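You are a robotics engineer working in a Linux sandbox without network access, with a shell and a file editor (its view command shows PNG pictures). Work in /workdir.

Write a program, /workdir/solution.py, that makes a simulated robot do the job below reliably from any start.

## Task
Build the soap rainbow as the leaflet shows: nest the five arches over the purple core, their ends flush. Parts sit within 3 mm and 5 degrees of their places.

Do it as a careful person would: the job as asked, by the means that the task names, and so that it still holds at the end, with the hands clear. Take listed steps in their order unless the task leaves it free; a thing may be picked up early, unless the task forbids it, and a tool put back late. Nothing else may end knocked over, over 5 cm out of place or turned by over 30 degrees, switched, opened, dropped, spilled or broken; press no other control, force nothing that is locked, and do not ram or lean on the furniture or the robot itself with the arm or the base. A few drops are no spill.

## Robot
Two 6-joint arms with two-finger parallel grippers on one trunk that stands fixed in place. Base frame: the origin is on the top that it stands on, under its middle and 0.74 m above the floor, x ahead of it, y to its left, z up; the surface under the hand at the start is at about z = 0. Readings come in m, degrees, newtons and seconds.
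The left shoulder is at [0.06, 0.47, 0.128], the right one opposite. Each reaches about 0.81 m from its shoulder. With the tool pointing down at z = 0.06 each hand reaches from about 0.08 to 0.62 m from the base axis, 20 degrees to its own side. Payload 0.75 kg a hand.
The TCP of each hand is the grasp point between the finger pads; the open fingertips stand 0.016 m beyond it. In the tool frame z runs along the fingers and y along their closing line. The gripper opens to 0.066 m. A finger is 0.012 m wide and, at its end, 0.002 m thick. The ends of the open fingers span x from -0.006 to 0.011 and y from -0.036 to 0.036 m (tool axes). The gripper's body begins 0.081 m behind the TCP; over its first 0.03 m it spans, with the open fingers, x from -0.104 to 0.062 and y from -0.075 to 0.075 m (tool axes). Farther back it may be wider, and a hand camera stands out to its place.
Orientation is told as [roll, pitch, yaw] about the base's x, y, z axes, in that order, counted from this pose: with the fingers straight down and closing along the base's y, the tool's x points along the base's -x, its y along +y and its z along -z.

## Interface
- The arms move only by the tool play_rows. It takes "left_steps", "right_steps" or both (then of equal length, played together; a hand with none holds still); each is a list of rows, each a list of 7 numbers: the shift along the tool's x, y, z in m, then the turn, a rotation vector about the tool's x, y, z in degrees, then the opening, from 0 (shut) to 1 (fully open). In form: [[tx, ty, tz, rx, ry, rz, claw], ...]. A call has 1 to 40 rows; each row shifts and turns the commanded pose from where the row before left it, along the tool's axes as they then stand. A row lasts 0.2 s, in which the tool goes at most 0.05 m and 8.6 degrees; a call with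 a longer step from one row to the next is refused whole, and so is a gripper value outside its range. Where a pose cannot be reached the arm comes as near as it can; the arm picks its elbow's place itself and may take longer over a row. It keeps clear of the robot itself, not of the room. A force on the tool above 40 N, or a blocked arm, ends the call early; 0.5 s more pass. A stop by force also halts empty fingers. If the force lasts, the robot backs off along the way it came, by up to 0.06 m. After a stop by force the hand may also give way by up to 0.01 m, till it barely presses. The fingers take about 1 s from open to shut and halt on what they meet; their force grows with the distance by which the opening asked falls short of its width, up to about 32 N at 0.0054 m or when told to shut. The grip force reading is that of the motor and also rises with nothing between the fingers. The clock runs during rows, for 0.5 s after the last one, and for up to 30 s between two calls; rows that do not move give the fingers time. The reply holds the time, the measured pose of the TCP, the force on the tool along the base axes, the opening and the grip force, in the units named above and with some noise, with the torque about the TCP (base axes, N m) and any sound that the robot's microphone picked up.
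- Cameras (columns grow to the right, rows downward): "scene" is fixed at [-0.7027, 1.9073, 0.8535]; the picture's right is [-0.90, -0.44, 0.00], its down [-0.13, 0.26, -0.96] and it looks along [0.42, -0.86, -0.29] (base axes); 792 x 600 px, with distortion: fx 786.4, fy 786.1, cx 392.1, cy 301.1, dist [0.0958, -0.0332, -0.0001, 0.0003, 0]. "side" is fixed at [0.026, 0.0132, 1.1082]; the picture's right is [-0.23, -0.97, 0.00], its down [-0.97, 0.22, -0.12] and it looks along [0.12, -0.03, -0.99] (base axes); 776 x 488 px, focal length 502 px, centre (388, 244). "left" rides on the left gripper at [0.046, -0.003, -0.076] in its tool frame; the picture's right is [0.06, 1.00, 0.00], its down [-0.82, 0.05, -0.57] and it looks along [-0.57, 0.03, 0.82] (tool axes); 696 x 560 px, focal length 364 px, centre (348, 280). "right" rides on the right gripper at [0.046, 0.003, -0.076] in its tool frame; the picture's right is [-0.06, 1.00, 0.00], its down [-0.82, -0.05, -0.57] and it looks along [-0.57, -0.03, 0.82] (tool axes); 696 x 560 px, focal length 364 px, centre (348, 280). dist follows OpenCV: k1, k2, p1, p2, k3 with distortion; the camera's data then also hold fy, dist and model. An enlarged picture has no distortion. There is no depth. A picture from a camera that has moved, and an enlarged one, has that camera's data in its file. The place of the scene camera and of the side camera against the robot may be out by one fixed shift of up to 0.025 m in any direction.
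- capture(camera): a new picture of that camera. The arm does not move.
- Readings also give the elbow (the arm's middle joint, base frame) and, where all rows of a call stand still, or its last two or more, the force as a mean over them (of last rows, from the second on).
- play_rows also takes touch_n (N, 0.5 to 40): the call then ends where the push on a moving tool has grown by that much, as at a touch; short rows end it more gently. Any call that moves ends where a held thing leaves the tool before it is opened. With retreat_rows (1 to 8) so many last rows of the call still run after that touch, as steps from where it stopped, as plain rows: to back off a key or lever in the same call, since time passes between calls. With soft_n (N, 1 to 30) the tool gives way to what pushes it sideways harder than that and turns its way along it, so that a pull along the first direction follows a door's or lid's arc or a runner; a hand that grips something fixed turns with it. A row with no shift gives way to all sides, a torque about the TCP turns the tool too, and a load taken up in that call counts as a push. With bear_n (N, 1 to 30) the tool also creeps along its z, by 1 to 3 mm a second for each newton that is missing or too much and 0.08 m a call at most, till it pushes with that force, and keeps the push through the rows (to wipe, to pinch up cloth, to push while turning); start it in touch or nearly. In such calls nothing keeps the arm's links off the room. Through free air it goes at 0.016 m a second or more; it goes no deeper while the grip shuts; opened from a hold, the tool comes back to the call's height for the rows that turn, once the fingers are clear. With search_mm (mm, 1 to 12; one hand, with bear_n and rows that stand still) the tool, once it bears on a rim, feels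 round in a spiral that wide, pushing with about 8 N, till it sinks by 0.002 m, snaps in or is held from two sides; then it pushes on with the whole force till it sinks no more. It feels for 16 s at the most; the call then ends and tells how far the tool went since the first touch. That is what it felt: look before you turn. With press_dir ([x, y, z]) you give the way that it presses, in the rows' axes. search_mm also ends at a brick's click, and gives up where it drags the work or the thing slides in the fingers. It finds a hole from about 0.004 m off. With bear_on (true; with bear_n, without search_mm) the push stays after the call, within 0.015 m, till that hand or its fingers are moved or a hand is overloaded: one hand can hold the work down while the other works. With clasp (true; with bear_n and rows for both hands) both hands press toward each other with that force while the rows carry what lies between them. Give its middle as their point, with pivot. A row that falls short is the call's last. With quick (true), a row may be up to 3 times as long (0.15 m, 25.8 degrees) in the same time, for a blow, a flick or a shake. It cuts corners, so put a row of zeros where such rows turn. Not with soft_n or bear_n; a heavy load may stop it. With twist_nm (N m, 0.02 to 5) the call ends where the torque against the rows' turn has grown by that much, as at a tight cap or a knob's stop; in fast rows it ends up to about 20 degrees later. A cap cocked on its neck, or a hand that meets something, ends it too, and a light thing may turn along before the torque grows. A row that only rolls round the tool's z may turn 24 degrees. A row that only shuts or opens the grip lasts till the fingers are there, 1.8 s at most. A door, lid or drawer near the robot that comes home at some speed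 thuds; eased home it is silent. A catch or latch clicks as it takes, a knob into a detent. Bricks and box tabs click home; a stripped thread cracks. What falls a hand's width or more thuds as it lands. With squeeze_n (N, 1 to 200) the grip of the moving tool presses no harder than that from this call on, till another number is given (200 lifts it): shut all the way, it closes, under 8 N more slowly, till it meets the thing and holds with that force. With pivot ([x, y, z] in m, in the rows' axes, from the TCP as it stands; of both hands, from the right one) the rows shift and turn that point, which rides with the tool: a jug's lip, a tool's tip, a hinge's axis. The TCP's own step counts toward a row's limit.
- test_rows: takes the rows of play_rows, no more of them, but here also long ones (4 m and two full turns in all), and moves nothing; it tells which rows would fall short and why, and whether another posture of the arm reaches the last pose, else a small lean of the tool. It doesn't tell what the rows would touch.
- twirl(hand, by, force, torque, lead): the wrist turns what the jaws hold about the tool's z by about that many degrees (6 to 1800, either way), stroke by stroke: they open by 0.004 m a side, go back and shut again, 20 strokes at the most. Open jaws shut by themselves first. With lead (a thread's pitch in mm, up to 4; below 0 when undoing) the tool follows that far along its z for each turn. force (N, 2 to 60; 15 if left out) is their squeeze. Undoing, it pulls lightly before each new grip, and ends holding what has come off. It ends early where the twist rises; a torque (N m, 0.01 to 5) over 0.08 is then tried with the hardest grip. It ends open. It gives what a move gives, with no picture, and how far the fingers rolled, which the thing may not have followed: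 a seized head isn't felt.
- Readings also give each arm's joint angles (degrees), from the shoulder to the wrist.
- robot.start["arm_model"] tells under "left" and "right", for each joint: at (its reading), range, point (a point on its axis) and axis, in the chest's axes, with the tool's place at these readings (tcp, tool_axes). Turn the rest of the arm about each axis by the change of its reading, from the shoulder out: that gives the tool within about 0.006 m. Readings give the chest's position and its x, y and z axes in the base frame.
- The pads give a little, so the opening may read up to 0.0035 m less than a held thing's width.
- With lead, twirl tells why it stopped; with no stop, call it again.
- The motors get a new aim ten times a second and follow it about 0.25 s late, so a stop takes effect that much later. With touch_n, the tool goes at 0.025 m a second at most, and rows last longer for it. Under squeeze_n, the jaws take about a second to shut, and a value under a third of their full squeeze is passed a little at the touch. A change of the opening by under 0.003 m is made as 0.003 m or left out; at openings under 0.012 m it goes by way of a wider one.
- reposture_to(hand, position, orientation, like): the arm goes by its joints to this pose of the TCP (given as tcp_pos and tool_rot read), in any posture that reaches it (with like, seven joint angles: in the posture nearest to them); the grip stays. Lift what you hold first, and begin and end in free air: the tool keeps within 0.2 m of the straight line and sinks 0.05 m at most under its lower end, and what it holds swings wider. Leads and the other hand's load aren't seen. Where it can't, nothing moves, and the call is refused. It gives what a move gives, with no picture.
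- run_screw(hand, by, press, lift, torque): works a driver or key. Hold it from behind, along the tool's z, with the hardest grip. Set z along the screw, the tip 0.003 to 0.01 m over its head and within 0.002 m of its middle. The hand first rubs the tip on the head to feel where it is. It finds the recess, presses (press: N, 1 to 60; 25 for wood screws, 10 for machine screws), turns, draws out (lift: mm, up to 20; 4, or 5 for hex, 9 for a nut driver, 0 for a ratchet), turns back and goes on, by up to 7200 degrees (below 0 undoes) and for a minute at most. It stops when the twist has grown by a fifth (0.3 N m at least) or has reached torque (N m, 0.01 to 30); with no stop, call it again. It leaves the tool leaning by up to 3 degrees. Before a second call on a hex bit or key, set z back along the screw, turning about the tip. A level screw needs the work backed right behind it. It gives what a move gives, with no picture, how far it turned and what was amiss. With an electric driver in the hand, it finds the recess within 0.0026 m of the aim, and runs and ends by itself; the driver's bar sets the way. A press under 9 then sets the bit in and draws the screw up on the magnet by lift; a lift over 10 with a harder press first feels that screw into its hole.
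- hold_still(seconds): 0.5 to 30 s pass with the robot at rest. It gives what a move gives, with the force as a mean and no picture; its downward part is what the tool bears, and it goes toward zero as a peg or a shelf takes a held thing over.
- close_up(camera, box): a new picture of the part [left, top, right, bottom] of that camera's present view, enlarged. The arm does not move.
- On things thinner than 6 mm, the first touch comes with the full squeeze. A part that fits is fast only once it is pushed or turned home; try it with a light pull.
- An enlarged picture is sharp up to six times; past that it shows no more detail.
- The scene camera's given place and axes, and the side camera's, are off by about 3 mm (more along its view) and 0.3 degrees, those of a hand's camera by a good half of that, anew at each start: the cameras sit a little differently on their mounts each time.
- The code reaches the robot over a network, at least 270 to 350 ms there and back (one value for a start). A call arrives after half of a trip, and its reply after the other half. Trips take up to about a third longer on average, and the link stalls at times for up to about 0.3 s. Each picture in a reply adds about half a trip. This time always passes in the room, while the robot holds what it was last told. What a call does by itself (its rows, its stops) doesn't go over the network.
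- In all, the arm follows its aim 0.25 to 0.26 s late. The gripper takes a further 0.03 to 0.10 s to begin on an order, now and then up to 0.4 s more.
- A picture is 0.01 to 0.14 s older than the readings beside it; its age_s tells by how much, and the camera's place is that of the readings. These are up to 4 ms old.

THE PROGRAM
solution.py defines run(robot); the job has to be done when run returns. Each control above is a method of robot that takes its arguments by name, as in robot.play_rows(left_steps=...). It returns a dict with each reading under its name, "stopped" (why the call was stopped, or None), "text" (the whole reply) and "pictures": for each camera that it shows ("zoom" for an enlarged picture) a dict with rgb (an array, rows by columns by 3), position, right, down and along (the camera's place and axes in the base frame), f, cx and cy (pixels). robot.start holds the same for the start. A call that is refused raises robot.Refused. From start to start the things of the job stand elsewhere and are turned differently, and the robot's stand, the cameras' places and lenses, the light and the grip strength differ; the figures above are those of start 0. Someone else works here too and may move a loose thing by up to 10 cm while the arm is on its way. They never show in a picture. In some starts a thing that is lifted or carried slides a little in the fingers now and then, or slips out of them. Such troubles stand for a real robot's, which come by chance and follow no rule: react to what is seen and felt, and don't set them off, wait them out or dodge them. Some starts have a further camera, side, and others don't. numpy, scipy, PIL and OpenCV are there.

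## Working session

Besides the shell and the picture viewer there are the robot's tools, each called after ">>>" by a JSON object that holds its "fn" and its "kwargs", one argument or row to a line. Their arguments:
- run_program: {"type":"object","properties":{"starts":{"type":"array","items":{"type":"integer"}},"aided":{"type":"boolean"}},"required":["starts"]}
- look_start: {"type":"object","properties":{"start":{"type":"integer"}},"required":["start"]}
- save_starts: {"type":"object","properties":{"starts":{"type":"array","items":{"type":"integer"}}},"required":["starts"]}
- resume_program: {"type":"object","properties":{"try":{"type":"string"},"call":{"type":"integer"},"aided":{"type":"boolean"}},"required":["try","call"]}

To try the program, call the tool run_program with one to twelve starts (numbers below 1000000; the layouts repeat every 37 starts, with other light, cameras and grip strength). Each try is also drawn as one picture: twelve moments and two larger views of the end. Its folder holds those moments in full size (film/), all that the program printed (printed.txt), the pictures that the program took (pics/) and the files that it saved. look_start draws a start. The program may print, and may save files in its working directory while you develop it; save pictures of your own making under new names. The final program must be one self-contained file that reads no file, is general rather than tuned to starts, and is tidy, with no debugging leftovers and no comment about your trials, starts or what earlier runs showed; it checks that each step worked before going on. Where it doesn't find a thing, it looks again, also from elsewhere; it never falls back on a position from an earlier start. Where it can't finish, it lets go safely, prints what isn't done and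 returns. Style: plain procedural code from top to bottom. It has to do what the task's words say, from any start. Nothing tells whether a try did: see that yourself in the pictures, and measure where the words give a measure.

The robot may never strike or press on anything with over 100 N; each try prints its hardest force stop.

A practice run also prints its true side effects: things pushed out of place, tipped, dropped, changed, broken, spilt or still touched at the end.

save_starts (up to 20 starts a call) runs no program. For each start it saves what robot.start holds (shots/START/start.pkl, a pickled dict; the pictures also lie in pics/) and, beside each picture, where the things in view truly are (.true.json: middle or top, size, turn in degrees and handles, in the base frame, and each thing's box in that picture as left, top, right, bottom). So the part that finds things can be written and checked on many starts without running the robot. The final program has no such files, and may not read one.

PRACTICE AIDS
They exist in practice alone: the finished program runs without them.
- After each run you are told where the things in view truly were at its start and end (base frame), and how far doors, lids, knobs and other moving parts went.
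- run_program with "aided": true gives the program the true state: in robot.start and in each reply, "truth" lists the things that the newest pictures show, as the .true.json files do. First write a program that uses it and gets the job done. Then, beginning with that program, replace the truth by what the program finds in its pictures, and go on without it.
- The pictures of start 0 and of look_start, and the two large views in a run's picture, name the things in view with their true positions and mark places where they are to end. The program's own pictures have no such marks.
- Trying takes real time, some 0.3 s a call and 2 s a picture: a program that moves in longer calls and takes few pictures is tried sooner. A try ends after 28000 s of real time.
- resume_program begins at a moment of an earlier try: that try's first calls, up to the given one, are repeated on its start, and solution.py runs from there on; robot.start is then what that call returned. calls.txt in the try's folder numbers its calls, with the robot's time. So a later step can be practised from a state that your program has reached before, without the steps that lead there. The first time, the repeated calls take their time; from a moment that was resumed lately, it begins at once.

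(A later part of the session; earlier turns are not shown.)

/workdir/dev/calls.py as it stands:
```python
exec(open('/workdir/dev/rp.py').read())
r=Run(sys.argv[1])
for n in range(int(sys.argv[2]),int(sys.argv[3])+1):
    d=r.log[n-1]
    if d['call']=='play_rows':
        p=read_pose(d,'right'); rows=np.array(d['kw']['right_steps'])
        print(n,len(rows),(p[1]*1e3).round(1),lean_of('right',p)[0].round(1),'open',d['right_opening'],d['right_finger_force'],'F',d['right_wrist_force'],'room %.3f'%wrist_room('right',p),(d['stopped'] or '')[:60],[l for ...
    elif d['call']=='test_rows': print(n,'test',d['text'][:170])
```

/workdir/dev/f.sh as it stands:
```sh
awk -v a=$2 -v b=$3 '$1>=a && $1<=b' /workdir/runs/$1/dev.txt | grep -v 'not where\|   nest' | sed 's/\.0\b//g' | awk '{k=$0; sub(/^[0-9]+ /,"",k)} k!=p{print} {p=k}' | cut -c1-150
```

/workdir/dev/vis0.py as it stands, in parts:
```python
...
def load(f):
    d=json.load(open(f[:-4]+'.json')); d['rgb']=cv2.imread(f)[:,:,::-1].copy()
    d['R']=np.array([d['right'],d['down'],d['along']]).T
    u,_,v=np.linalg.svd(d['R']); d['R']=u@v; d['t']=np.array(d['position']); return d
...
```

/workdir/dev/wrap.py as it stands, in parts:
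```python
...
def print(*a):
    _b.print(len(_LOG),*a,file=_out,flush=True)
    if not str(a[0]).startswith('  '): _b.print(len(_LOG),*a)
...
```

>>> {"fn": "run_program", "kwargs": {
  "starts": [212,213,214,215,216,217,218,219,220,221,222,223]
}}

```text
start 212: the program ran to its end; ended at 870 s after 311 calls; force stops 0; side effects: none; picture: runs/031_start212/film.png
truly, at the start (base frame, m): blue soap arch middle [0.077, -0.155, 0.013], turned -13.0 degrees; green soap arch middle [0.123, 0.035, 0.017], turned -158.0 degrees; yellow soap arch middle [0.381, -0.172, 0.02], turned 12.0 degrees; orange soap arch middle [0.283, -0.246, 0.024], turned -144.0 degrees; red soap arch middle [0.341, 0.047, 0.027], turned 150.0 degrees; rainbow mould middle [0.24, -0.1, 0.02], turned -90.0 degrees; clamp frame middle [0.29, 0.188, 0.004], turned 0.0 degrees; teal letter block middle [0.315, 0.27, 0.021], turned -90.0 degrees; rainbow leaflet middle [0.567, -0.173, 0.133], turned -84.0 degrees; red letter block middle [0.315, 0.3, 0.021], turned -90.0 degrees; yellow letter block middle [0.315, 0.33, 0.021], turned -90.0 degrees; blue letter block middle [0.315, 0.36, 0.021], turned -90.0 degrees; letter rack middle [0.315, 0.36, 0.006], turned -90.0 degrees; soap stamp body middle [0.217, 0.36, 0.02], turned -90.0 degrees; orange letter block middle [0.315, 0.39, 0.021], turned -90.0 degrees; stamp leaflet middle [0.529, 0.36, 0.133], turned -90.0 degrees
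truly, at the end (base frame, m): blue soap arch middle [0.24, -0.099, 0.033], turned -90.0 degrees; green soap arch middle [0.239, -0.098, 0.037], turned -90.0 degrees; yellow soap arch middle [0.24, -0.098, 0.04], turned -90.0 degrees; orange soap arch middle [0.24, -0.098, 0.044], turned -90.0 degrees; red soap arch middle [0.24, -0.099, 0.047], turned -90.0 degrees; orange letter block middle [0.315, 0.39, 0.021], turned -90.0 degrees; blue letter block middle [0.315, 0.36, 0.021], turned -90.0 degrees; yellow letter block middle [0.315, 0.33, 0.021], turned -90.0 degrees; soap stamp body middle [0.217, 0.36, 0.02], turned -90.0 degrees; letter rack middle [0.315, 0.36, 0.006], turned -90.0 degrees; red letter block middle [0.315, 0.3, 0.021], turned -90.0 degrees; teal letter block middle [0.315, 0.27, 0.021], turned -90.0 degrees; stamp leaflet middle [0.529, 0.36, 0.133], turned -90.0 degrees; clamp frame middle [0.29, 0.188, 0.004], turned 0.0 degrees; rainbow mould middle [0.24, -0.099, 0.02], turned -90.0 degrees; rainbow leaflet middle [0.567, -0.173, 0.133], turned -84.0 degrees
A move was cut short: stopped in row 6 (right hand): the held thing left the tool; the commanded pose is now the measured one
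The blue arch is not where it should be; looking for it.
A move was cut short: stopped in row 11 (right hand): the held thing left the tool; the commanded pose is now the measured one
The green arch is not where it should be; looking for it.
The yellow arch is not where it should be; looking for it.
A move was cut short: stopped in row 18 (right hand): the held thing left the tool; the commanded pose is now the measured one
The orange arch is not where it should be; looking for it.
A move was cut short: stopped in row 3 (left hand): the held thing left the tool; the commanded pose is now the measured one
The red arch is not where it should be; looking for it.
The rainbow is built.

start 213: the program ran to its end; ended at 829 s after 267 calls; force stops 0; side effects: none; picture: runs/031_start213/film.png
truly, at the start (base frame, m): blue soap arch middle [0.142, -0.283, 0.013], turned 99.0 degrees; green soap arch middle [0.158, 0.096, 0.017], turned 120.0 degrees; yellow soap arch middle [0.354, 0.033, 0.02], turned 102.0 degrees; orange soap arch middle [0.293, -0.262, 0.024], turned 56.0 degrees; red soap arch middle [0.109, -0.015, 0.027], turned -77.0 degrees; green letter block middle [0.315, 0.45, 0.021], turned -90.0 degrees; purple letter block middle [0.315, 0.42, 0.021], turned -90.0 degrees; stamp leaflet middle [0.529, 0.36, 0.133], turned -90.0 degrees; orange letter block middle [0.315, 0.39, 0.021], turned -90.0 degrees; blue letter block middle [0.315, 0.36, 0.021], turned -90.0 degrees; letter rack middle [0.315, 0.36, 0.006], turned -90.0 degrees; yellow letter block middle [0.315, 0.33, 0.021], turned -90.0 degrees; red letter block middle [0.315, 0.3, 0.021], turned -90.0 degrees; teal letter block middle [0.315, 0.27, 0.021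], turned -90.0 degrees; soap stamp body middle [0.217, 0.36, 0.02], turned -90.0 degrees; clamp frame middle [0.29, 0.188, 0.004], turned 0.0 degrees
truly, at the end (base frame, m): blue soap arch middle [0.239, -0.1, 0.033], turned 89.0 degrees; green soap arch middle [0.239, -0.1, 0.037], turned 90.0 degrees; yellow soap arch middle [0.24, -0.1, 0.04], turned -90.0 degrees; orange soap arch middle [0.239, -0.101, 0.044], turned 90.0 degrees; red soap arch middle [0.239, -0.101, 0.047], turned -90.0 degrees; purple letter block middle [0.315, 0.42, 0.021], turned -90.0 degrees; orange letter block middle [0.315, 0.39, 0.021], turned -90.0 degrees; green letter block middle [0.315, 0.45, 0.021], turned -90.0 degrees; blue letter block middle [0.315, 0.36, 0.021], turned -90.0 degrees; yellow letter block middle [0.315, 0.33, 0.021], turned -90.0 degrees; soap stamp body middle [0.217, 0.36, 0.02], turned -90.0 degrees; letter rack middle [0.315, 0.36, 0.006], turned -90.0 degrees; red letter block middle [0.315, 0.3, 0.021], turned -90.0 degrees; teal letter block middle [0.315, 0.27, 0.021], turned -90.0 degrees; stamp leaflet middle [0.529, 0.36, 0.133], turned -90.0 degrees; clamp frame middle [0.29, 0.188, 0.004], turned 0.0 degrees
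The blue arch is not where it should be; looking for it.
The rainbow is built.

start 214: the program ran to its end; ended at 808 s after 241 calls; force stops 0; side effects: none; picture: runs/031_start214/film.png
truly, at the start (base frame, m): blue soap arch middle [0.338, -0.229, 0.013], turned 120.0 degrees; green soap arch middle [0.282, -0.32, 0.017], turned -125.0 degrees; yellow soap arch middle [0.133, -0.171, 0.02], turned -100.0 degrees; orange soap arch middle [0.133, -0.312, 0.024], turned 94.0 degrees; red soap arch middle [0.202, 0.085, 0.027], turned -76.0 degrees; green letter block middle [0.315, 0.45, 0.021], turned -90.0 degrees; purple letter block middle [0.315, 0.42, 0.021], turned -90.0 degrees; stamp leaflet middle [0.529, 0.36, 0.133], turned -90.0 degrees; letter rack middle [0.315, 0.36, 0.006], turned -90.0 degrees; yellow letter block middle [0.315, 0.33, 0.021], turned -90.0 degrees; red letter block middle [0.315, 0.3, 0.021], turned -90.0 degrees; teal letter block middle [0.315, 0.27, 0.021], turned -90.0 degrees; soap stamp body middle [0.217, 0.36, 0.02], turned -90.0 degrees; clamp frame middle [0.29, 0.188, 0.004], turned 0.0 degrees; rainbow leaflet middle [0.523, -0.147, 0.133], turned -82.0 degrees; rainbow mould middle [0.24, -0.1, 0.02], turned -90.0 degrees
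truly, at the end (base frame, m): blue soap arch middle [0.24, -0.099, 0.033], turned 90.0 degrees; green soap arch middle [0.24, -0.098, 0.037], turned -90.0 degrees; yellow soap arch middle [0.24, -0.098, 0.04], turned -90.0 degrees; orange soap arch middle [0.238, -0.098, 0.044], turned 90.0 degrees; red soap arch middle [0.238, -0.098, 0.047], turned -90.0 degrees; purple letter block middle [0.315, 0.42, 0.021], turned -90.0 degrees; green letter block middle [0.315, 0.45, 0.021], turned -90.0 degrees; yellow letter block middle [0.315, 0.33, 0.021], turned -90.0 degrees; soap stamp body middle [0.217, 0.36, 0.02], turned -90.0 degrees; letter rack middle [0.315, 0.36, 0.006], turned -90.0 degrees; red letter block middle [0.315, 0.3, 0.021], turned -90.0 degrees; teal letter block middle [0.315, 0.27, 0.021], turned -90.0 degrees; stamp leaflet middle [0.529, 0.36, 0.133], turned -90.0 degrees; clamp frame middle [0.29, 0.188, 0.004], turned 0.0 degrees; rainbow mould middle [0.239, -0.099, 0.02], turned -90.0 degrees; rainbow leaflet middle [0.523, -0.147, 0.133], turned -82.0 degrees
The green arch is not where it should be; looking for it.
The rainbow is built.

start 215: the program ran to its end; ended at 739 s after 259 calls; force stops 0; side effects: none; picture: runs/031_start215/film.png
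truly, at the start (base frame, m): blue soap arch middle [0.18, -0.295, 0.013], turned -151.0 degrees; green soap arch middle [0.075, -0.262, 0.017], turned 8.0 degrees; yellow soap arch middle [0.283, -0.358, 0.02], turned 143.0 degrees; orange soap arch middle [0.391, -0.275, 0.024], turned 72.0 degrees; red soap arch middle [0.258, 0.032, 0.027], turned 113.0 degrees; green letter block middle [0.315, 0.4, 0.021], turned -90.0 degrees; purple letter block middle [0.315, 0.37, 0.021], turned -90.0 degrees; stamp leaflet middle [0.529, 0.31, 0.133], turned -90.0 degrees; orange letter block middle [0.315, 0.34, 0.021], turned -90.0 degrees; blue letter block middle [0.315, 0.31, 0.021], turned -90.0 degrees; letter rack middle [0.315, 0.31, 0.006], turned -90.0 degrees; yellow letter block middle [0.315, 0.28, 0.021], turned -90.0 degrees; red letter block middle [0.315, 0.25, 0.021], turned -90.0 degrees; soap stamp body middle [0.217, 0.31, 0.02], turned -90.0 degrees; teal letter block middle [0.315, 0.22, 0.021], turned -90.0 degrees; rainbow mould middle [0.24, -0.15, 0.02], turned -90.0 degrees
truly, at the end (base frame, m): blue soap arch middle [0.238, -0.149, 0.033], turned 90.0 degrees; green soap arch middle [0.238, -0.148, 0.037], turned 90.0 degrees; yellow soap arch middle [0.238, -0.148, 0.04], turned 90.0 degrees; orange soap arch middle [0.239, -0.149, 0.044], turned 90.0 degrees; red soap arch middle [0.238, -0.149, 0.047], turned 90.0 degrees; green letter block middle [0.315, 0.4, 0.021], turned -90.0 degrees; purple letter block middle [0.315, 0.37, 0.021], turned -90.0 degrees; orange letter block middle [0.315, 0.34, 0.021], turned -90.0 degrees; blue letter block middle [0.315, 0.31, 0.021], turned -90.0 degrees; soap stamp body middle [0.217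, 0.31, 0.02], turned -90.0 degrees; yellow letter block middle [0.315, 0.28, 0.021], turned -90.0 degrees; letter rack middle [0.315, 0.31, 0.006], turned -90.0 degrees; red letter block middle [0.315, 0.25, 0.021], turned -90.0 degrees; teal letter block middle [0.315, 0.22, 0.021], turned -90.0 degrees; stamp leaflet middle [0.529, 0.31, 0.133], turned -90.0 degrees; rainbow mould middle [0.239, -0.149, 0.02], turned -90.0 degrees
A move was cut short: stopped in row 5 (right hand): the held thing left the tool; the commanded pose is now the measured one
The blue arch is not where it should be; looking for it.
A move was cut short: stopped in row 5 (right hand): the held thing left the tool; the commanded pose is now the measured one
The blue arch is not where it should be; looking for it.
The rainbow is built.

start 216: the program ran to its end; ended at 873 s after 269 calls; force stops 0; side effects: none; picture: runs/031_start216/film.png
truly, at the start (base frame, m): blue soap arch middle [0.386, 0.013, 0.013], turned -50.0 degrees; green soap arch middle [0.101, -0.02, 0.017], turned -34.0 degrees; yellow soap arch middle [0.296, -0.303, 0.02], turned 21.0 degrees; orange soap arch middle [0.087, -0.246, 0.024], turned 169.0 degrees; red soap arch middle [0.294, -0.001, 0.027], turned 81.0 degrees; rainbow mould middle [0.24, -0.15, 0.02], turned -90.0 degrees; clamp frame middle [0.29, 0.138, 0.004], turned 0.0 degrees; teal letter block middle [0.315, 0.22, 0.021], turned -90.0 degrees; red letter block middle [0.315, 0.25, 0.021], turned -90.0 degrees; rainbow leaflet middle [0.534, -0.171, 0.133], turned -91.0 degrees; letter rack middle [0.315, 0.31, 0.006], turned -90.0 degrees; soap stamp body middle [0.217, 0.31, 0.02], turned -90.0 degrees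; stamp leaflet middle [0.529, 0.31, 0.133], turned -90.0 degrees; green letter block middle [0.315, 0.4, 0.021], turned -90.0 degrees
truly, at the end (base frame, m): blue soap arch middle [0.239, -0.15, 0.033], turned -90.0 degrees; green soap arch middle [0.241, -0.149, 0.037], turned 90.0 degrees; yellow soap arch middle [0.241, -0.149, 0.04], turned 90.0 degrees; orange soap arch middle [0.239, -0.149, 0.044], turned 90.0 degrees; red soap arch middle [0.241, -0.149, 0.047], turned 90.0 degrees; green letter block middle [0.315, 0.4, 0.021], turned -90.0 degrees; soap stamp body middle [0.217, 0.31, 0.02], turned -90.0 degrees; letter rack middle [0.315, 0.31, 0.006], turned -90.0 degrees; red letter block middle [0.315, 0.25, 0.021], turned -90.0 degrees; teal letter block middle [0.315, 0.22, 0.021], turned -90.0 degrees; stamp leaflet middle [0.529, 0.31, 0.133], turned -90.0 degrees; rainbow mould middle [0.24, -0.15, 0.02], turned -90.0 degrees; clamp frame middle [0.29, 0.138, 0.004], turned 0.0 degrees; rainbow leaflet middle [0.534, -0.171, 0.133], turned -91.0 degrees
The rainbow is built.

start 217: the program ran to its end; ended at 815 s after 269 calls; force stops 0; side effects: none; picture: runs/031_start217/film.png
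truly, at the start (base frame, m): blue soap arch middle [0.321, 0.093, 0.013], turned -18.0 degrees; green soap arch middle [0.372, -0.088, 0.017], turned -90.0 degrees; yellow soap arch middle [0.069, -0.166, 0.02], turned -76.0 degrees; orange soap arch middle [0.351, -0.313, 0.024], turned -75.0 degrees; red soap arch middle [0.215, 0.057, 0.027], turned -177.0 degrees; rainbow mould middle [0.24, -0.1, 0.02], turned -90.0 degrees; clamp frame middle [0.29, 0.188, 0.004], turned 0.0 degrees; rainbow leaflet middle [0.531, -0.15, 0.133], turned -92.0 degrees; teal letter block middle [0.315, 0.27, 0.021], turned -90.0 degrees; red letter block middle [0.315, 0.3, 0.021], turned -90.0 degrees; blue letter block middle [0.315, 0.36, 0.021], turned -90.0 degrees; letter rack middle [0.315, 0.36, 0.006], turned -90.0 degrees; soap stamp body middle [0.217, 0.36, 0.02], turned -90.0 degrees; orange letter block middle [0.315, 0.39, 0.021], turned -90.0 degrees
truly, at the end (base frame, m): blue soap arch middle [0.239, -0.099, 0.033], turned 90.0 degrees; green soap arch middle [0.24, -0.098, 0.037], turned -91.0 degrees; yellow soap arch middle [0.24, -0.098, 0.04], turned -90.0 degrees; orange soap arch middle [0.239, -0.099, 0.044], turned -90.0 degrees; red soap arch middle [0.24, -0.099, 0.047], turned -91.0 degrees; orange letter block middle [0.315, 0.39, 0.021], turned -90.0 degrees; blue letter block middle [0.315, 0.36, 0.021], turned -90.0 degrees; yellow letter block middle [0.315, 0.33, 0.021], turned -90.0 degrees; soap stamp body middle [0.217, 0.36, 0.02], turned -90.0 degrees; letter rack middle [0.315, 0.36, 0.006], turned -90.0 degrees; red letter block middle [0.315, 0.3, 0.021], turned -90.0 degrees; teal letter block middle [0.315, 0.27, 0.021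], turned -90.0 degrees; stamp leaflet middle [0.529, 0.36, 0.133], turned -90.0 degrees; clamp frame middle [0.29, 0.188, 0.004], turned 0.0 degrees; rainbow mould middle [0.24, -0.099, 0.02], turned -90.0 degrees; rainbow leaflet middle [0.531, -0.15, 0.133], turned -92.0 degrees
A move was cut short: out of reach
The yellow arch is not where it should be; looking for it.
The rainbow is built.

start 218: the program ran to its end; ended at 660 s after 230 calls; force stops 0; side effects: none; picture: runs/031_start218/film.png
truly, at the start (base frame, m): blue soap arch middle [0.286, -0.288, 0.013], turned 15.0 degrees; green soap arch middle [0.165, 0.117, 0.017], turned -86.0 degrees; yellow soap arch middle [0.108, 0.033, 0.02], turned 65.0 degrees; orange soap arch middle [0.083, -0.094, 0.024], turned 140.0 degrees; red soap arch middle [0.353, -0.034, 0.027], turned -48.0 degrees; rainbow mould middle [0.24, -0.1, 0.02], turned -90.0 degrees; clamp frame middle [0.29, 0.188, 0.004], turned 0.0 degrees; rainbow leaflet middle [0.536, -0.15, 0.133], turned -83.0 degrees; teal letter block middle [0.315, 0.27, 0.021], turned -90.0 degrees; red letter block middle [0.315, 0.3, 0.021], turned -90.0 degrees; yellow letter block middle [0.315, 0.33, 0.021], turned -90.0 degrees; blue letter block middle [0.315, 0.36, 0.021], turned -90.0 degrees; letter rack middle [0.315, 0.36, 0.006], turned -90.0 degrees; stamp leaflet middle [0.529, 0.36, 0.133], turned -90.0 degrees; soap stamp body middle [0.217, 0.36, 0.02], turned -90.0 degrees
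truly, at the end (base frame, m): blue soap arch middle [0.239, -0.1, 0.033], turned 90.0 degrees; green soap arch middle [0.24, -0.1, 0.037], turned -90.0 degrees; yellow soap arch middle [0.24, -0.1, 0.04], turned 90.0 degrees; orange soap arch middle [0.239, -0.099, 0.044], turned -90.0 degrees; red soap arch middle [0.24, -0.099, 0.047], turned -90.0 degrees; blue letter block middle [0.315, 0.36, 0.021], turned -90.0 degrees; yellow letter block middle [0.315, 0.33, 0.021], turned -90.0 degrees; soap stamp body middle [0.217, 0.36, 0.02], turned -90.0 degrees; letter rack middle [0.315, 0.36, 0.006], turned -90.0 degrees; red letter block middle [0.315, 0.3, 0.021], turned -90.0 degrees; teal letter block middle [0.315, 0.27, 0.021], turned -90.0 degrees; stamp leaflet middle [0.529, 0.36, 0.133], turned -90.0 degrees; clamp frame middle [0.29, 0.188, 0.004], turned 0.0 degrees; rainbow mould middle [0.24, -0.1, 0.02], turned -90.0 degrees; rainbow leaflet middle [0.536, -0.15, 0.133], turned -83.0 degrees
The rainbow is built.

start 219: the program ran to its end; ended at 553 s after 190 calls; force stops 0; side effects: none; picture: runs/031_start219/film.png
truly, at the start (base frame, m): blue soap arch middle [0.242, -0.345, 0.013], turned 92.0 degrees; green soap arch middle [0.085, -0.062, 0.017], turned -80.0 degrees; yellow soap arch middle [0.224, -0.03, 0.02], turned -152.0 degrees; orange soap arch middle [0.116, -0.198, 0.024], turned 150.0 degrees; red soap arch middle [0.334, -0.019, 0.027], turned 33.0 degrees; green letter block middle [0.315, 0.35, 0.021], turned -90.0 degrees; rainbow leaflet middle [0.544, -0.28, 0.133], turned -88.0 degrees; purple letter block middle [0.315, 0.32, 0.021], turned -90.0 degrees; stamp leaflet middle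 [0.529, 0.26, 0.133], turned -90.0 degrees; orange letter block middle [0.315, 0.29, 0.021], turned -90.0 degrees; blue letter block middle [0.315, 0.26, 0.021], turned -90.0 degrees; letter rack middle [0.315, 0.26, 0.006], turned -90.0 degrees; yellow letter block middle [0.315, 0.23, 0.021], turned -90.0 degrees; rainbow mould middle [0.24, -0.2, 0.02], turned -90.0 degrees; red letter block middle [0.315, 0.2, 0.021], turned -90.0 degrees; soap stamp body middle [0.217, 0.26, 0.02], turned -90.0 degrees
truly, at the end (base frame, m): blue soap arch middle [0.239, -0.199, 0.033], turned 90.0 degrees; green soap arch middle [0.24, -0.198, 0.037], turned -90.0 degrees; yellow soap arch middle [0.239, -0.198, 0.04], turned -91.0 degrees; orange soap arch middle [0.241, -0.198, 0.044], turned 89.0 degrees; red soap arch middle [0.241, -0.199, 0.048], turned 90.0 degrees; green letter block middle [0.315, 0.35, 0.021], turned -90.0 degrees; purple letter block middle [0.315, 0.32, 0.021], turned -90.0 degrees; orange letter block middle [0.315, 0.29, 0.021], turned -90.0 degrees; blue letter block middle [0.315, 0.26, 0.021], turned -90.0 degrees; soap stamp body middle [0.217, 0.26, 0.02], turned -90.0 degrees; letter rack middle [0.315, 0.26, 0.006], turned -90.0 degrees; yellow letter block middle [0.315, 0.23, 0.021], turned -90.0 degrees; rainbow mould middle [0.24, -0.199, 0.02], turned -90.0 degrees; red letter block middle [0.315, 0.2, 0.021], turned -90.0 degrees; teal letter block middle [0.315, 0.17, 0.021], turned -90.0 degrees; stamp leaflet middle [0.529, 0.26, 0.133], turned -90.0 degrees
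The rainbow is built.

start 220: the program ran to its end; ended at 680 s after 219 calls; force stops 0; side effects: none; picture: runs/031_start220/film.png
truly, at the start (base frame, m): blue soap arch middle [0.339, -0.285, 0.013], turned -21.0 degrees; green soap arch middle [0.342, -0.141, 0.017], turned -50.0 degrees; yellow soap arch middle [0.265, 0.064, 0.02], turned -145.0 degrees; orange soap arch middle [0.235, -0.264, 0.024], turned 143.0 degrees; red soap arch middle [0.135, -0.122, 0.027], turned -82.0 degrees; green letter block middle [0.315, 0.45, 0.021], turned -90.0 degrees; purple letter block middle [0.315, 0.42, 0.021], turned -90.0 degrees; stamp leaflet middle [0.529, 0.36, 0.133], turned -90.0 degrees; orange letter block middle [0.315, 0.39, 0.021], turned -90.0 degrees; blue letter block middle [0.315, 0.36, 0.021], turned -90.0 degrees; letter rack middle [0.315, 0.36, 0.006], turned -90.0 degrees; yellow letter block middle [0.315, 0.33, 0.021], turned -90.0 degrees; red letter block middle [0.315, 0.3, 0.021], turned -90.0 degrees; teal letter block middle [0.315, 0.27, 0.021], turned -90.0 degrees; soap stamp body middle [0.217, 0.36, 0.02], turned -90.0 degrees; rainbow leaflet middle [0.546, -0.177, 0.133], turned -86.0 degrees
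truly, at the end (base frame, m): blue soap arch middle [0.241, -0.099, 0.033], turned -90.0 degrees; green soap arch middle [0.239, -0.098, 0.037], turned -90.0 degrees; yellow soap arch middle [0.24, -0.099, 0.04], turned -90.0 degrees; orange soap arch middle [0.24, -0.099, 0.044], turned 90.0 degrees; red soap arch middle [0.239, -0.099, 0.047], turned 90.0 degrees; orange letter block middle [0.315, 0.39, 0.021], turned -90.0 degrees; purple letter block middle [0.315, 0.42, 0.021], turned -90.0 degrees; blue letter block middle [0.315, 0.36, 0.021], turned -90.0 degrees; green letter block middle [0.315, 0.45, 0.021], turned -90.0 degrees; yellow letter block middle [0.315, 0.33, 0.021], turned -90.0 degrees; soap stamp body middle [0.217, 0.36, 0.02], turned -90.0 degrees; letter rack middle [0.315, 0.36, 0.006], turned -90.0 degrees; red letter block middle [0.315, 0.3, 0.021], turned -90.0 degrees; teal letter block middle [0.315, 0.27, 0.021], turned -90.0 degrees; stamp leaflet middle [0.529, 0.36, 0.133], turned -90.0 degrees; clamp frame middle [0.29, 0.188, 0.004], turned 0.0 degrees
The green arch is not where it should be; looking for it.
The rainbow is built.

start 221: the program ran to its end; ended at 789 s after 249 calls; force stops 0; side effects: none; picture: runs/031_start221/film.png
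truly, at the start (base frame, m): blue soap arch middle [0.147, -0.145, 0.013], turned 42.0 degrees; green soap arch middle [0.128, -0.003, 0.017], turned 2.0 degrees; yellow soap arch middle [0.34, 0.043, 0.02], turned 6.0 degrees; orange soap arch middle [0.262, -0.28, 0.024], turned -117.0 degrees; red soap arch middle [0.234, 0.095, 0.027], turned -180.0 degrees; clamp frame middle [0.29, 0.188, 0.004], turned 0.0 degrees; rainbow leaflet middle [0.556, -0.202, 0.133], turned -75.0 degrees; rainbow mould middle [0.24, -0.1, 0.02], turned -90.0 degrees; teal letter block middle [0.315, 0.27, 0.021], turned -90.0 degrees; red letter block middle [0.315, 0.3, 0.021], turned -90.0 degrees; yellow letter block middle [0.315, 0.33, 0.021], turned -90.0 degrees; blue letter block middle [0.315, 0.36, 0.021], turned -90.0 degrees; letter rack middle [0.315, 0.36, 0.006], turned -90.0 degrees; stamp leaflet middle [0.529, 0.36, 0.133], turned -90.0 degrees; orange letter block middle [0.315, 0.39, 0.021], turned -90.0 degrees; soap stamp body middle [0.217, 0.36, 0.02], turned -90.0 degrees
truly, at the end (base frame, m): blue soap arch middle [0.24, -0.101, 0.033], turned 90.0 degrees; green soap arch middle [0.239, -0.1, 0.037], turned -90.0 degrees; yellow soap arch middle [0.239, -0.1, 0.04], turned 90.0 degrees; orange soap arch middle [0.24, -0.099, 0.044], turned 90.0 degrees; red soap arch middle [0.238, -0.099, 0.047], turned 90.0 degrees; orange letter block middle [0.315, 0.39, 0.021], turned -90.0 degrees; purple letter block middle [0.315, 0.42, 0.021], turned -90.0 degrees; blue letter block middle [0.315, 0.36, 0.021], turned -90.0 degrees; green letter block middle [0.315, 0.45, 0.021], turned -90.0 degrees; yellow letter block middle [0.315, 0.33, 0.021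], turned -90.0 degrees; soap stamp body middle [0.217, 0.36, 0.02], turned -90.0 degrees; letter rack middle [0.315, 0.36, 0.006], turned -90.0 degrees; red letter block middle [0.315, 0.3, 0.021], turned -90.0 degrees; teal letter block middle [0.315, 0.27, 0.021], turned -90.0 degrees; stamp leaflet middle [0.529, 0.36, 0.133], turned -90.0 degrees; clamp frame middle [0.29, 0.188, 0.004], turned 0.0 degrees
A move was cut short: stopped in row 7 (right hand): the held thing left the tool; the commanded pose is now the measured one
The orange arch is not where it should be; looking for it.
The rainbow is built.

start 222: the program ran to its end; ended at 788 s after 270 calls; force stops 0; side effects: none; picture: runs/031_start222/film.png
truly, at the start (base frame, m): blue soap arch middle [0.262, -0.398, 0.013], turned -132.0 degrees; green soap arch middle [0.233, -0.005, 0.017], turned 147.0 degrees; yellow soap arch middle [0.106, -0.208, 0.02], turned 40.0 degrees; orange soap arch middle [0.201, -0.299, 0.024], turned 97.0 degrees; red soap arch middle [0.351, 0.053, 0.027], turned -174.0 degrees; green letter block middle [0.315, 0.4, 0.021], turned -90.0 degrees; stamp leaflet middle [0.529, 0.31, 0.133], turned -90.0 degrees; purple letter block middle [0.315, 0.37, 0.021], turned -90.0 degrees; orange letter block middle [0.315, 0.34, 0.021], turned -90.0 degrees; blue letter block middle [0.315, 0.31, 0.021], turned -90.0 degrees; letter rack middle [0.315, 0.31, 0.006], turned -90.0 degrees; yellow letter block middle [0.315, 0.28, 0.021], turned -90.0 degrees; red letter block middle [0.315, 0.25, 0.021], turned -90.0 degrees; rainbow leaflet middle [0.556, -0.238, 0.133], turned -98.0 degrees; rainbow mould middle [0.24, -0.15, 0.02],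 turned -90.0 degrees; soap stamp body middle [0.217, 0.31, 0.02], turned -90.0 degrees
truly, at the end (base frame, m): blue soap arch middle [0.24, -0.151, 0.033], turned -90.0 degrees; green soap arch middle [0.238, -0.152, 0.037], turned 90.0 degrees; yellow soap arch middle [0.238, -0.152, 0.04], turned -90.0 degrees; orange soap arch middle [0.239, -0.152, 0.044], turned 90.0 degrees; red soap arch middle [0.239, -0.151, 0.047], turned 90.0 degrees; green letter block middle [0.315, 0.4, 0.021], turned -90.0 degrees; purple letter block middle [0.315, 0.37, 0.021], turned -90.0 degrees; orange letter block middle [0.315, 0.34, 0.021], turned -90.0 degrees; blue letter block middle [0.315, 0.31, 0.021], turned -90.0 degrees; soap stamp body middle [0.217, 0.31, 0.02], turned -90.0 degrees; yellow letter block middle [0.315, 0.28, 0.021], turned -90.0 degrees; letter rack middle [0.315, 0.31, 0.006], turned -90.0 degrees; red letter block middle [0.315, 0.25, 0.021], turned -90.0 degrees; teal letter block middle [0.315, 0.22, 0.021], turned -90.0 degrees; stamp leaflet middle [0.529, 0.31, 0.133], turned -90.0 degrees; rainbow mould middle [0.239, -0.151, 0.02], turned -90.0 degrees
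A move was cut short: stopped in row 7 (right hand): the held thing left the tool; the commanded pose is now the measured one
The green arch is not where it should be; looking for it.
A move was cut short: stopped in row 7 (right hand): the held thing left the tool; the commanded pose is now the measured one
The green arch is not where it should be; looking for it.
A move was cut short: stopped in row 6 (right hand): the held thing left the tool; the commanded pose is now the measured one
The yellow arch is not where it should be; looking for it.
The rainbow is built.

start 223: the program ran to its end; ended at 647 s after 224 calls; force stops 0; side effects: none; picture: runs/031_start223/film.png
truly, at the start (base frame, m): blue soap arch middle [0.162, -0.231, 0.013], turned -173.0 degrees; green soap arch middle [0.328, -0.105, 0.017], turned -99.0 degrees; yellow soap arch middle [0.316, -0.242, 0.02], turned 107.0 degrees; orange soap arch middle [0.031, -0.148, 0.024], turned -12.0 degrees; red soap arch middle [0.336, 0.088, 0.027], turned -119.0 degrees; green letter block middle [0.315, 0.45, 0.021], turned -90.0 degrees; purple letter block middle [0.315, 0.42, 0.021], turned -90.0 degrees; stamp leaflet middle [0.529, 0.36, 0.133], turned -90.0 degrees; orange letter block middle [0.315, 0.39, 0.021], turned -90.0 degrees; blue letter block middle [0.315, 0.36, 0.021], turned -90.0 degrees; letter rack middle [0.315, 0.36, 0.006], turned -90.0 degrees; yellow letter block middle [0.315, 0.33, 0.021], turned -90.0 degrees; red letter block middle [0.315, 0.3, 0.021], turned -90.0 degrees; teal letter block middle [0.315, 0.27, 0.021], turned -90.0 degrees; soap stamp body middle [0.217, 0.36, 0.02], turned -90.0 degrees; clamp frame middle [0.29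, 0.188, 0.004], turned 0.0 degrees
truly, at the end (base frame, m): blue soap arch middle [0.24, -0.101, 0.033], turned -90.0 degrees; green soap arch middle [0.239, -0.101, 0.037], turned -91.0 degrees; yellow soap arch middle [0.239, -0.1, 0.04], turned 89.0 degrees; orange soap arch middle [0.239, -0.101, 0.044], turned -90.0 degrees; red soap arch middle [0.24, -0.101, 0.047], turned -90.0 degrees; orange letter block middle [0.315, 0.39, 0.021], turned -90.0 degrees; purple letter block middle [0.315, 0.42, 0.021], turned -90.0 degrees; blue letter block middle [0.315, 0.36, 0.021], turned -90.0 degrees; green letter block middle [0.315, 0.45, 0.021], turned -90.0 degrees; yellow letter block middle [0.315, 0.33, 0.021], turned -90.0 degrees; soap stamp body middle [0.217, 0.36, 0.02], turned -90.0 degrees; letter rack middle [0.315, 0.36, 0.006], turned -90.0 degrees; red letter block middle [0.315, 0.3, 0.021], turned -90.0 degrees; teal letter block middle [0.315, 0.27, 0.021], turned -90.0 degrees; stamp leaflet middle [0.529, 0.36, 0.133], turned -90.0 degrees; clamp frame middle [0.29, 0.188, 0.004], turned 0.0 degrees
A move was cut short: stopped in row 17 (right hand): the held thing left the tool; the commanded pose is now the measured one
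The red arch is not where it should be; looking for it.
The rainbow is built.
```

```bash
cd /workdir && sh dev/f.sh 028_start106 170 205; python3 dev/calls.py 028_start106 180 190 | cut -c1-260; python3 - <<'E'
import pickle
s,L=pickle.load(open('/workdir/runs/028_start106/log.pkl','rb'))
print(L[185]['text'][:1500])
E
```

```text
170   grip yellow r ('move', 58, 'lean', [33, 12, -76], 'd', [-0.57, -0.07, 0.82], 'close', [0, -1, -0.1], 1)
174   again yellow ([70, -169, 12], 'yaw105 up[-0.01, -0.02, 1]') ([0.069, -0.166, 0.02], -76, 0)
178   again yellow ([65, -165, 17], 'yaw106 up[0, -0.02, 1]') ([0.069, -0.166, 0.02], -76, 0)
182   again yellow ([63, -165, 17], 'yaw106 up[0.01, -0.03, 1]') ([0.069, -0.166, 0.02], -76, 0)
184   held yellow ([-0.3, -1, 0.2], [0.3, -0.4, -0.1]) 0.0445 ([0.071, -0.165, 0.02], -76, 0)
185   spot yellow (7, [160, -220, 8], 'yaw120 up[0, 0, 1]', [28, 21, -59])
186 A move was cut short: out of reach
198   any yellow ([72, -162, 16], 'yaw105 up[0.04, 0, 1]') ([0.069, -0.164, 0.02], -75, 0)
199   grip yellow r ('move', 63, 'lean', [39, 15, 107], 'd', [-0.67, -0.07, 0.74], 'close', [-0, 1, 0.1], 1)
202   again yellow ([67, -166, 12], 'yaw106 up[-0.01, -0.01, 1]') ([0.069, -0.164, 0.02], -75, 0)
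205   again yellow ([61, -164, 16], 'yaw106 up[0.01, -0.02, 1]') ([0.069, -0.164, 0.02], -75, 0)
180 27 [  67.4 -173.    36.5] [ 30.8  11.9 -67.2] open 0.0659 0.1 F [-1.0, -6.0, 2.7] room 0.004  ["right hand out of reach, approached as far as the arm can: row 1 (row 1: the arm would meet the robot's body; short by 0.005 m and 1.0 degrees)"]
181 27 [  67.4 -172.8   36.6] [ 30.8  11.9 -67.2] open 0.0659 0.1 F [-0.5, -5.2, 2.8] room 0.004  ["right hand out of reach, approached as far as the arm can: row 1 (row 1: the arm would meet the robot's body; short by 0.004 m and 1.0 degrees)"]
183 7 [  67.8 -172.1   36.8] [ 30.7  11.7 -67. ] open 0.0445 18.8 F [-0.3, -3.4, -0.3] room 0.003  ["right joints allow a turn about the tool's z of: [80.0, 0.0]"]
185 test every row is in reach
186 7 [  67.7 -171.8   37. ] [ 30.7  11.7 -67. ] open 0.0445 19.2 F [-0.5, -2.6, 0.2] room 0.003  ["right hand out of reach, approached as far as the arm can: row 1 (row 1: the arm would meet the robot's body; short by 0.011 m and 0.0 degrees)"]
187 2 [  65.6 -171.5   36.4] [ 30.6  12.6 -66.7] open 0.0445 18.8 F [-1.9, -6.1, 2.9] room 0.004  ["right joints allow a turn about the tool's z of: [80.0, -260.0]"]
188 7 [  65.6 -171.3   36.4] [ 30.6  12.7 -66.6] open 0.0659 0.1 F [-1.1, -5.8, 0.3] room 0.004  ["right joints allow a turn about the tool's z of: [80.0, -260.0]"]
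189 6 [  73.9 -192.9   72.4] [ 30.5  13.1 -65.8] open 0.0659 0.1 F [1.4, 5.2, -3.3] room 0.009  ["right joints allow a turn about the tool's z of: [70.0, -280.0]"]
190 test every row is in reach
clock: 462.7
left_tcp_pos: [0.2682, 0.4004, 0.2496]
left_tool_rot: [-2.9, -2.0, 0.0]
left_wrist_force: [0.3, -0.8, 0.1]
left_torque: [0.03, 0.05, 0.0]
left_opening: 0.0659
left_finger_force: 0.0
left_joint angles: [16.5, -28.1, 0.0, 112.7, 2.2, 92.7, 16.6]
left_elbow: [-0.025, 0.495, 0.421]
right_tcp_pos: [0.0677, -0.1718, 0.037]
right_tool_rot: [1.4, 32.8, -66.6]
right_wrist_force: [-0.5, -2.6, 0.2]
right_torque: [0.08, -0.06, -0.04]
right_opening: 0.0445
right_finger_force: 19.2
right_joint angles: [76.7, -9.6, 0.0, 149.4, 57.0, 21.3, 93.1]
right_elbow: [0.062, -0.462, 0.4342]
right hand out of reach, approached as far as the arm can: row 1 (row 1: the arm would meet the robot's body; short by 0.011 m and 0.0 degrees)
right joints allow a turn about the tool's z of: [80.0, 0.0]
chest position: [-0.0, 0.0, 0.128]
chest axes: [[1.0, 0.0, 0.0], [0.0, 1.0, 0.0], [0.0, 0.0, 1.0]]
```

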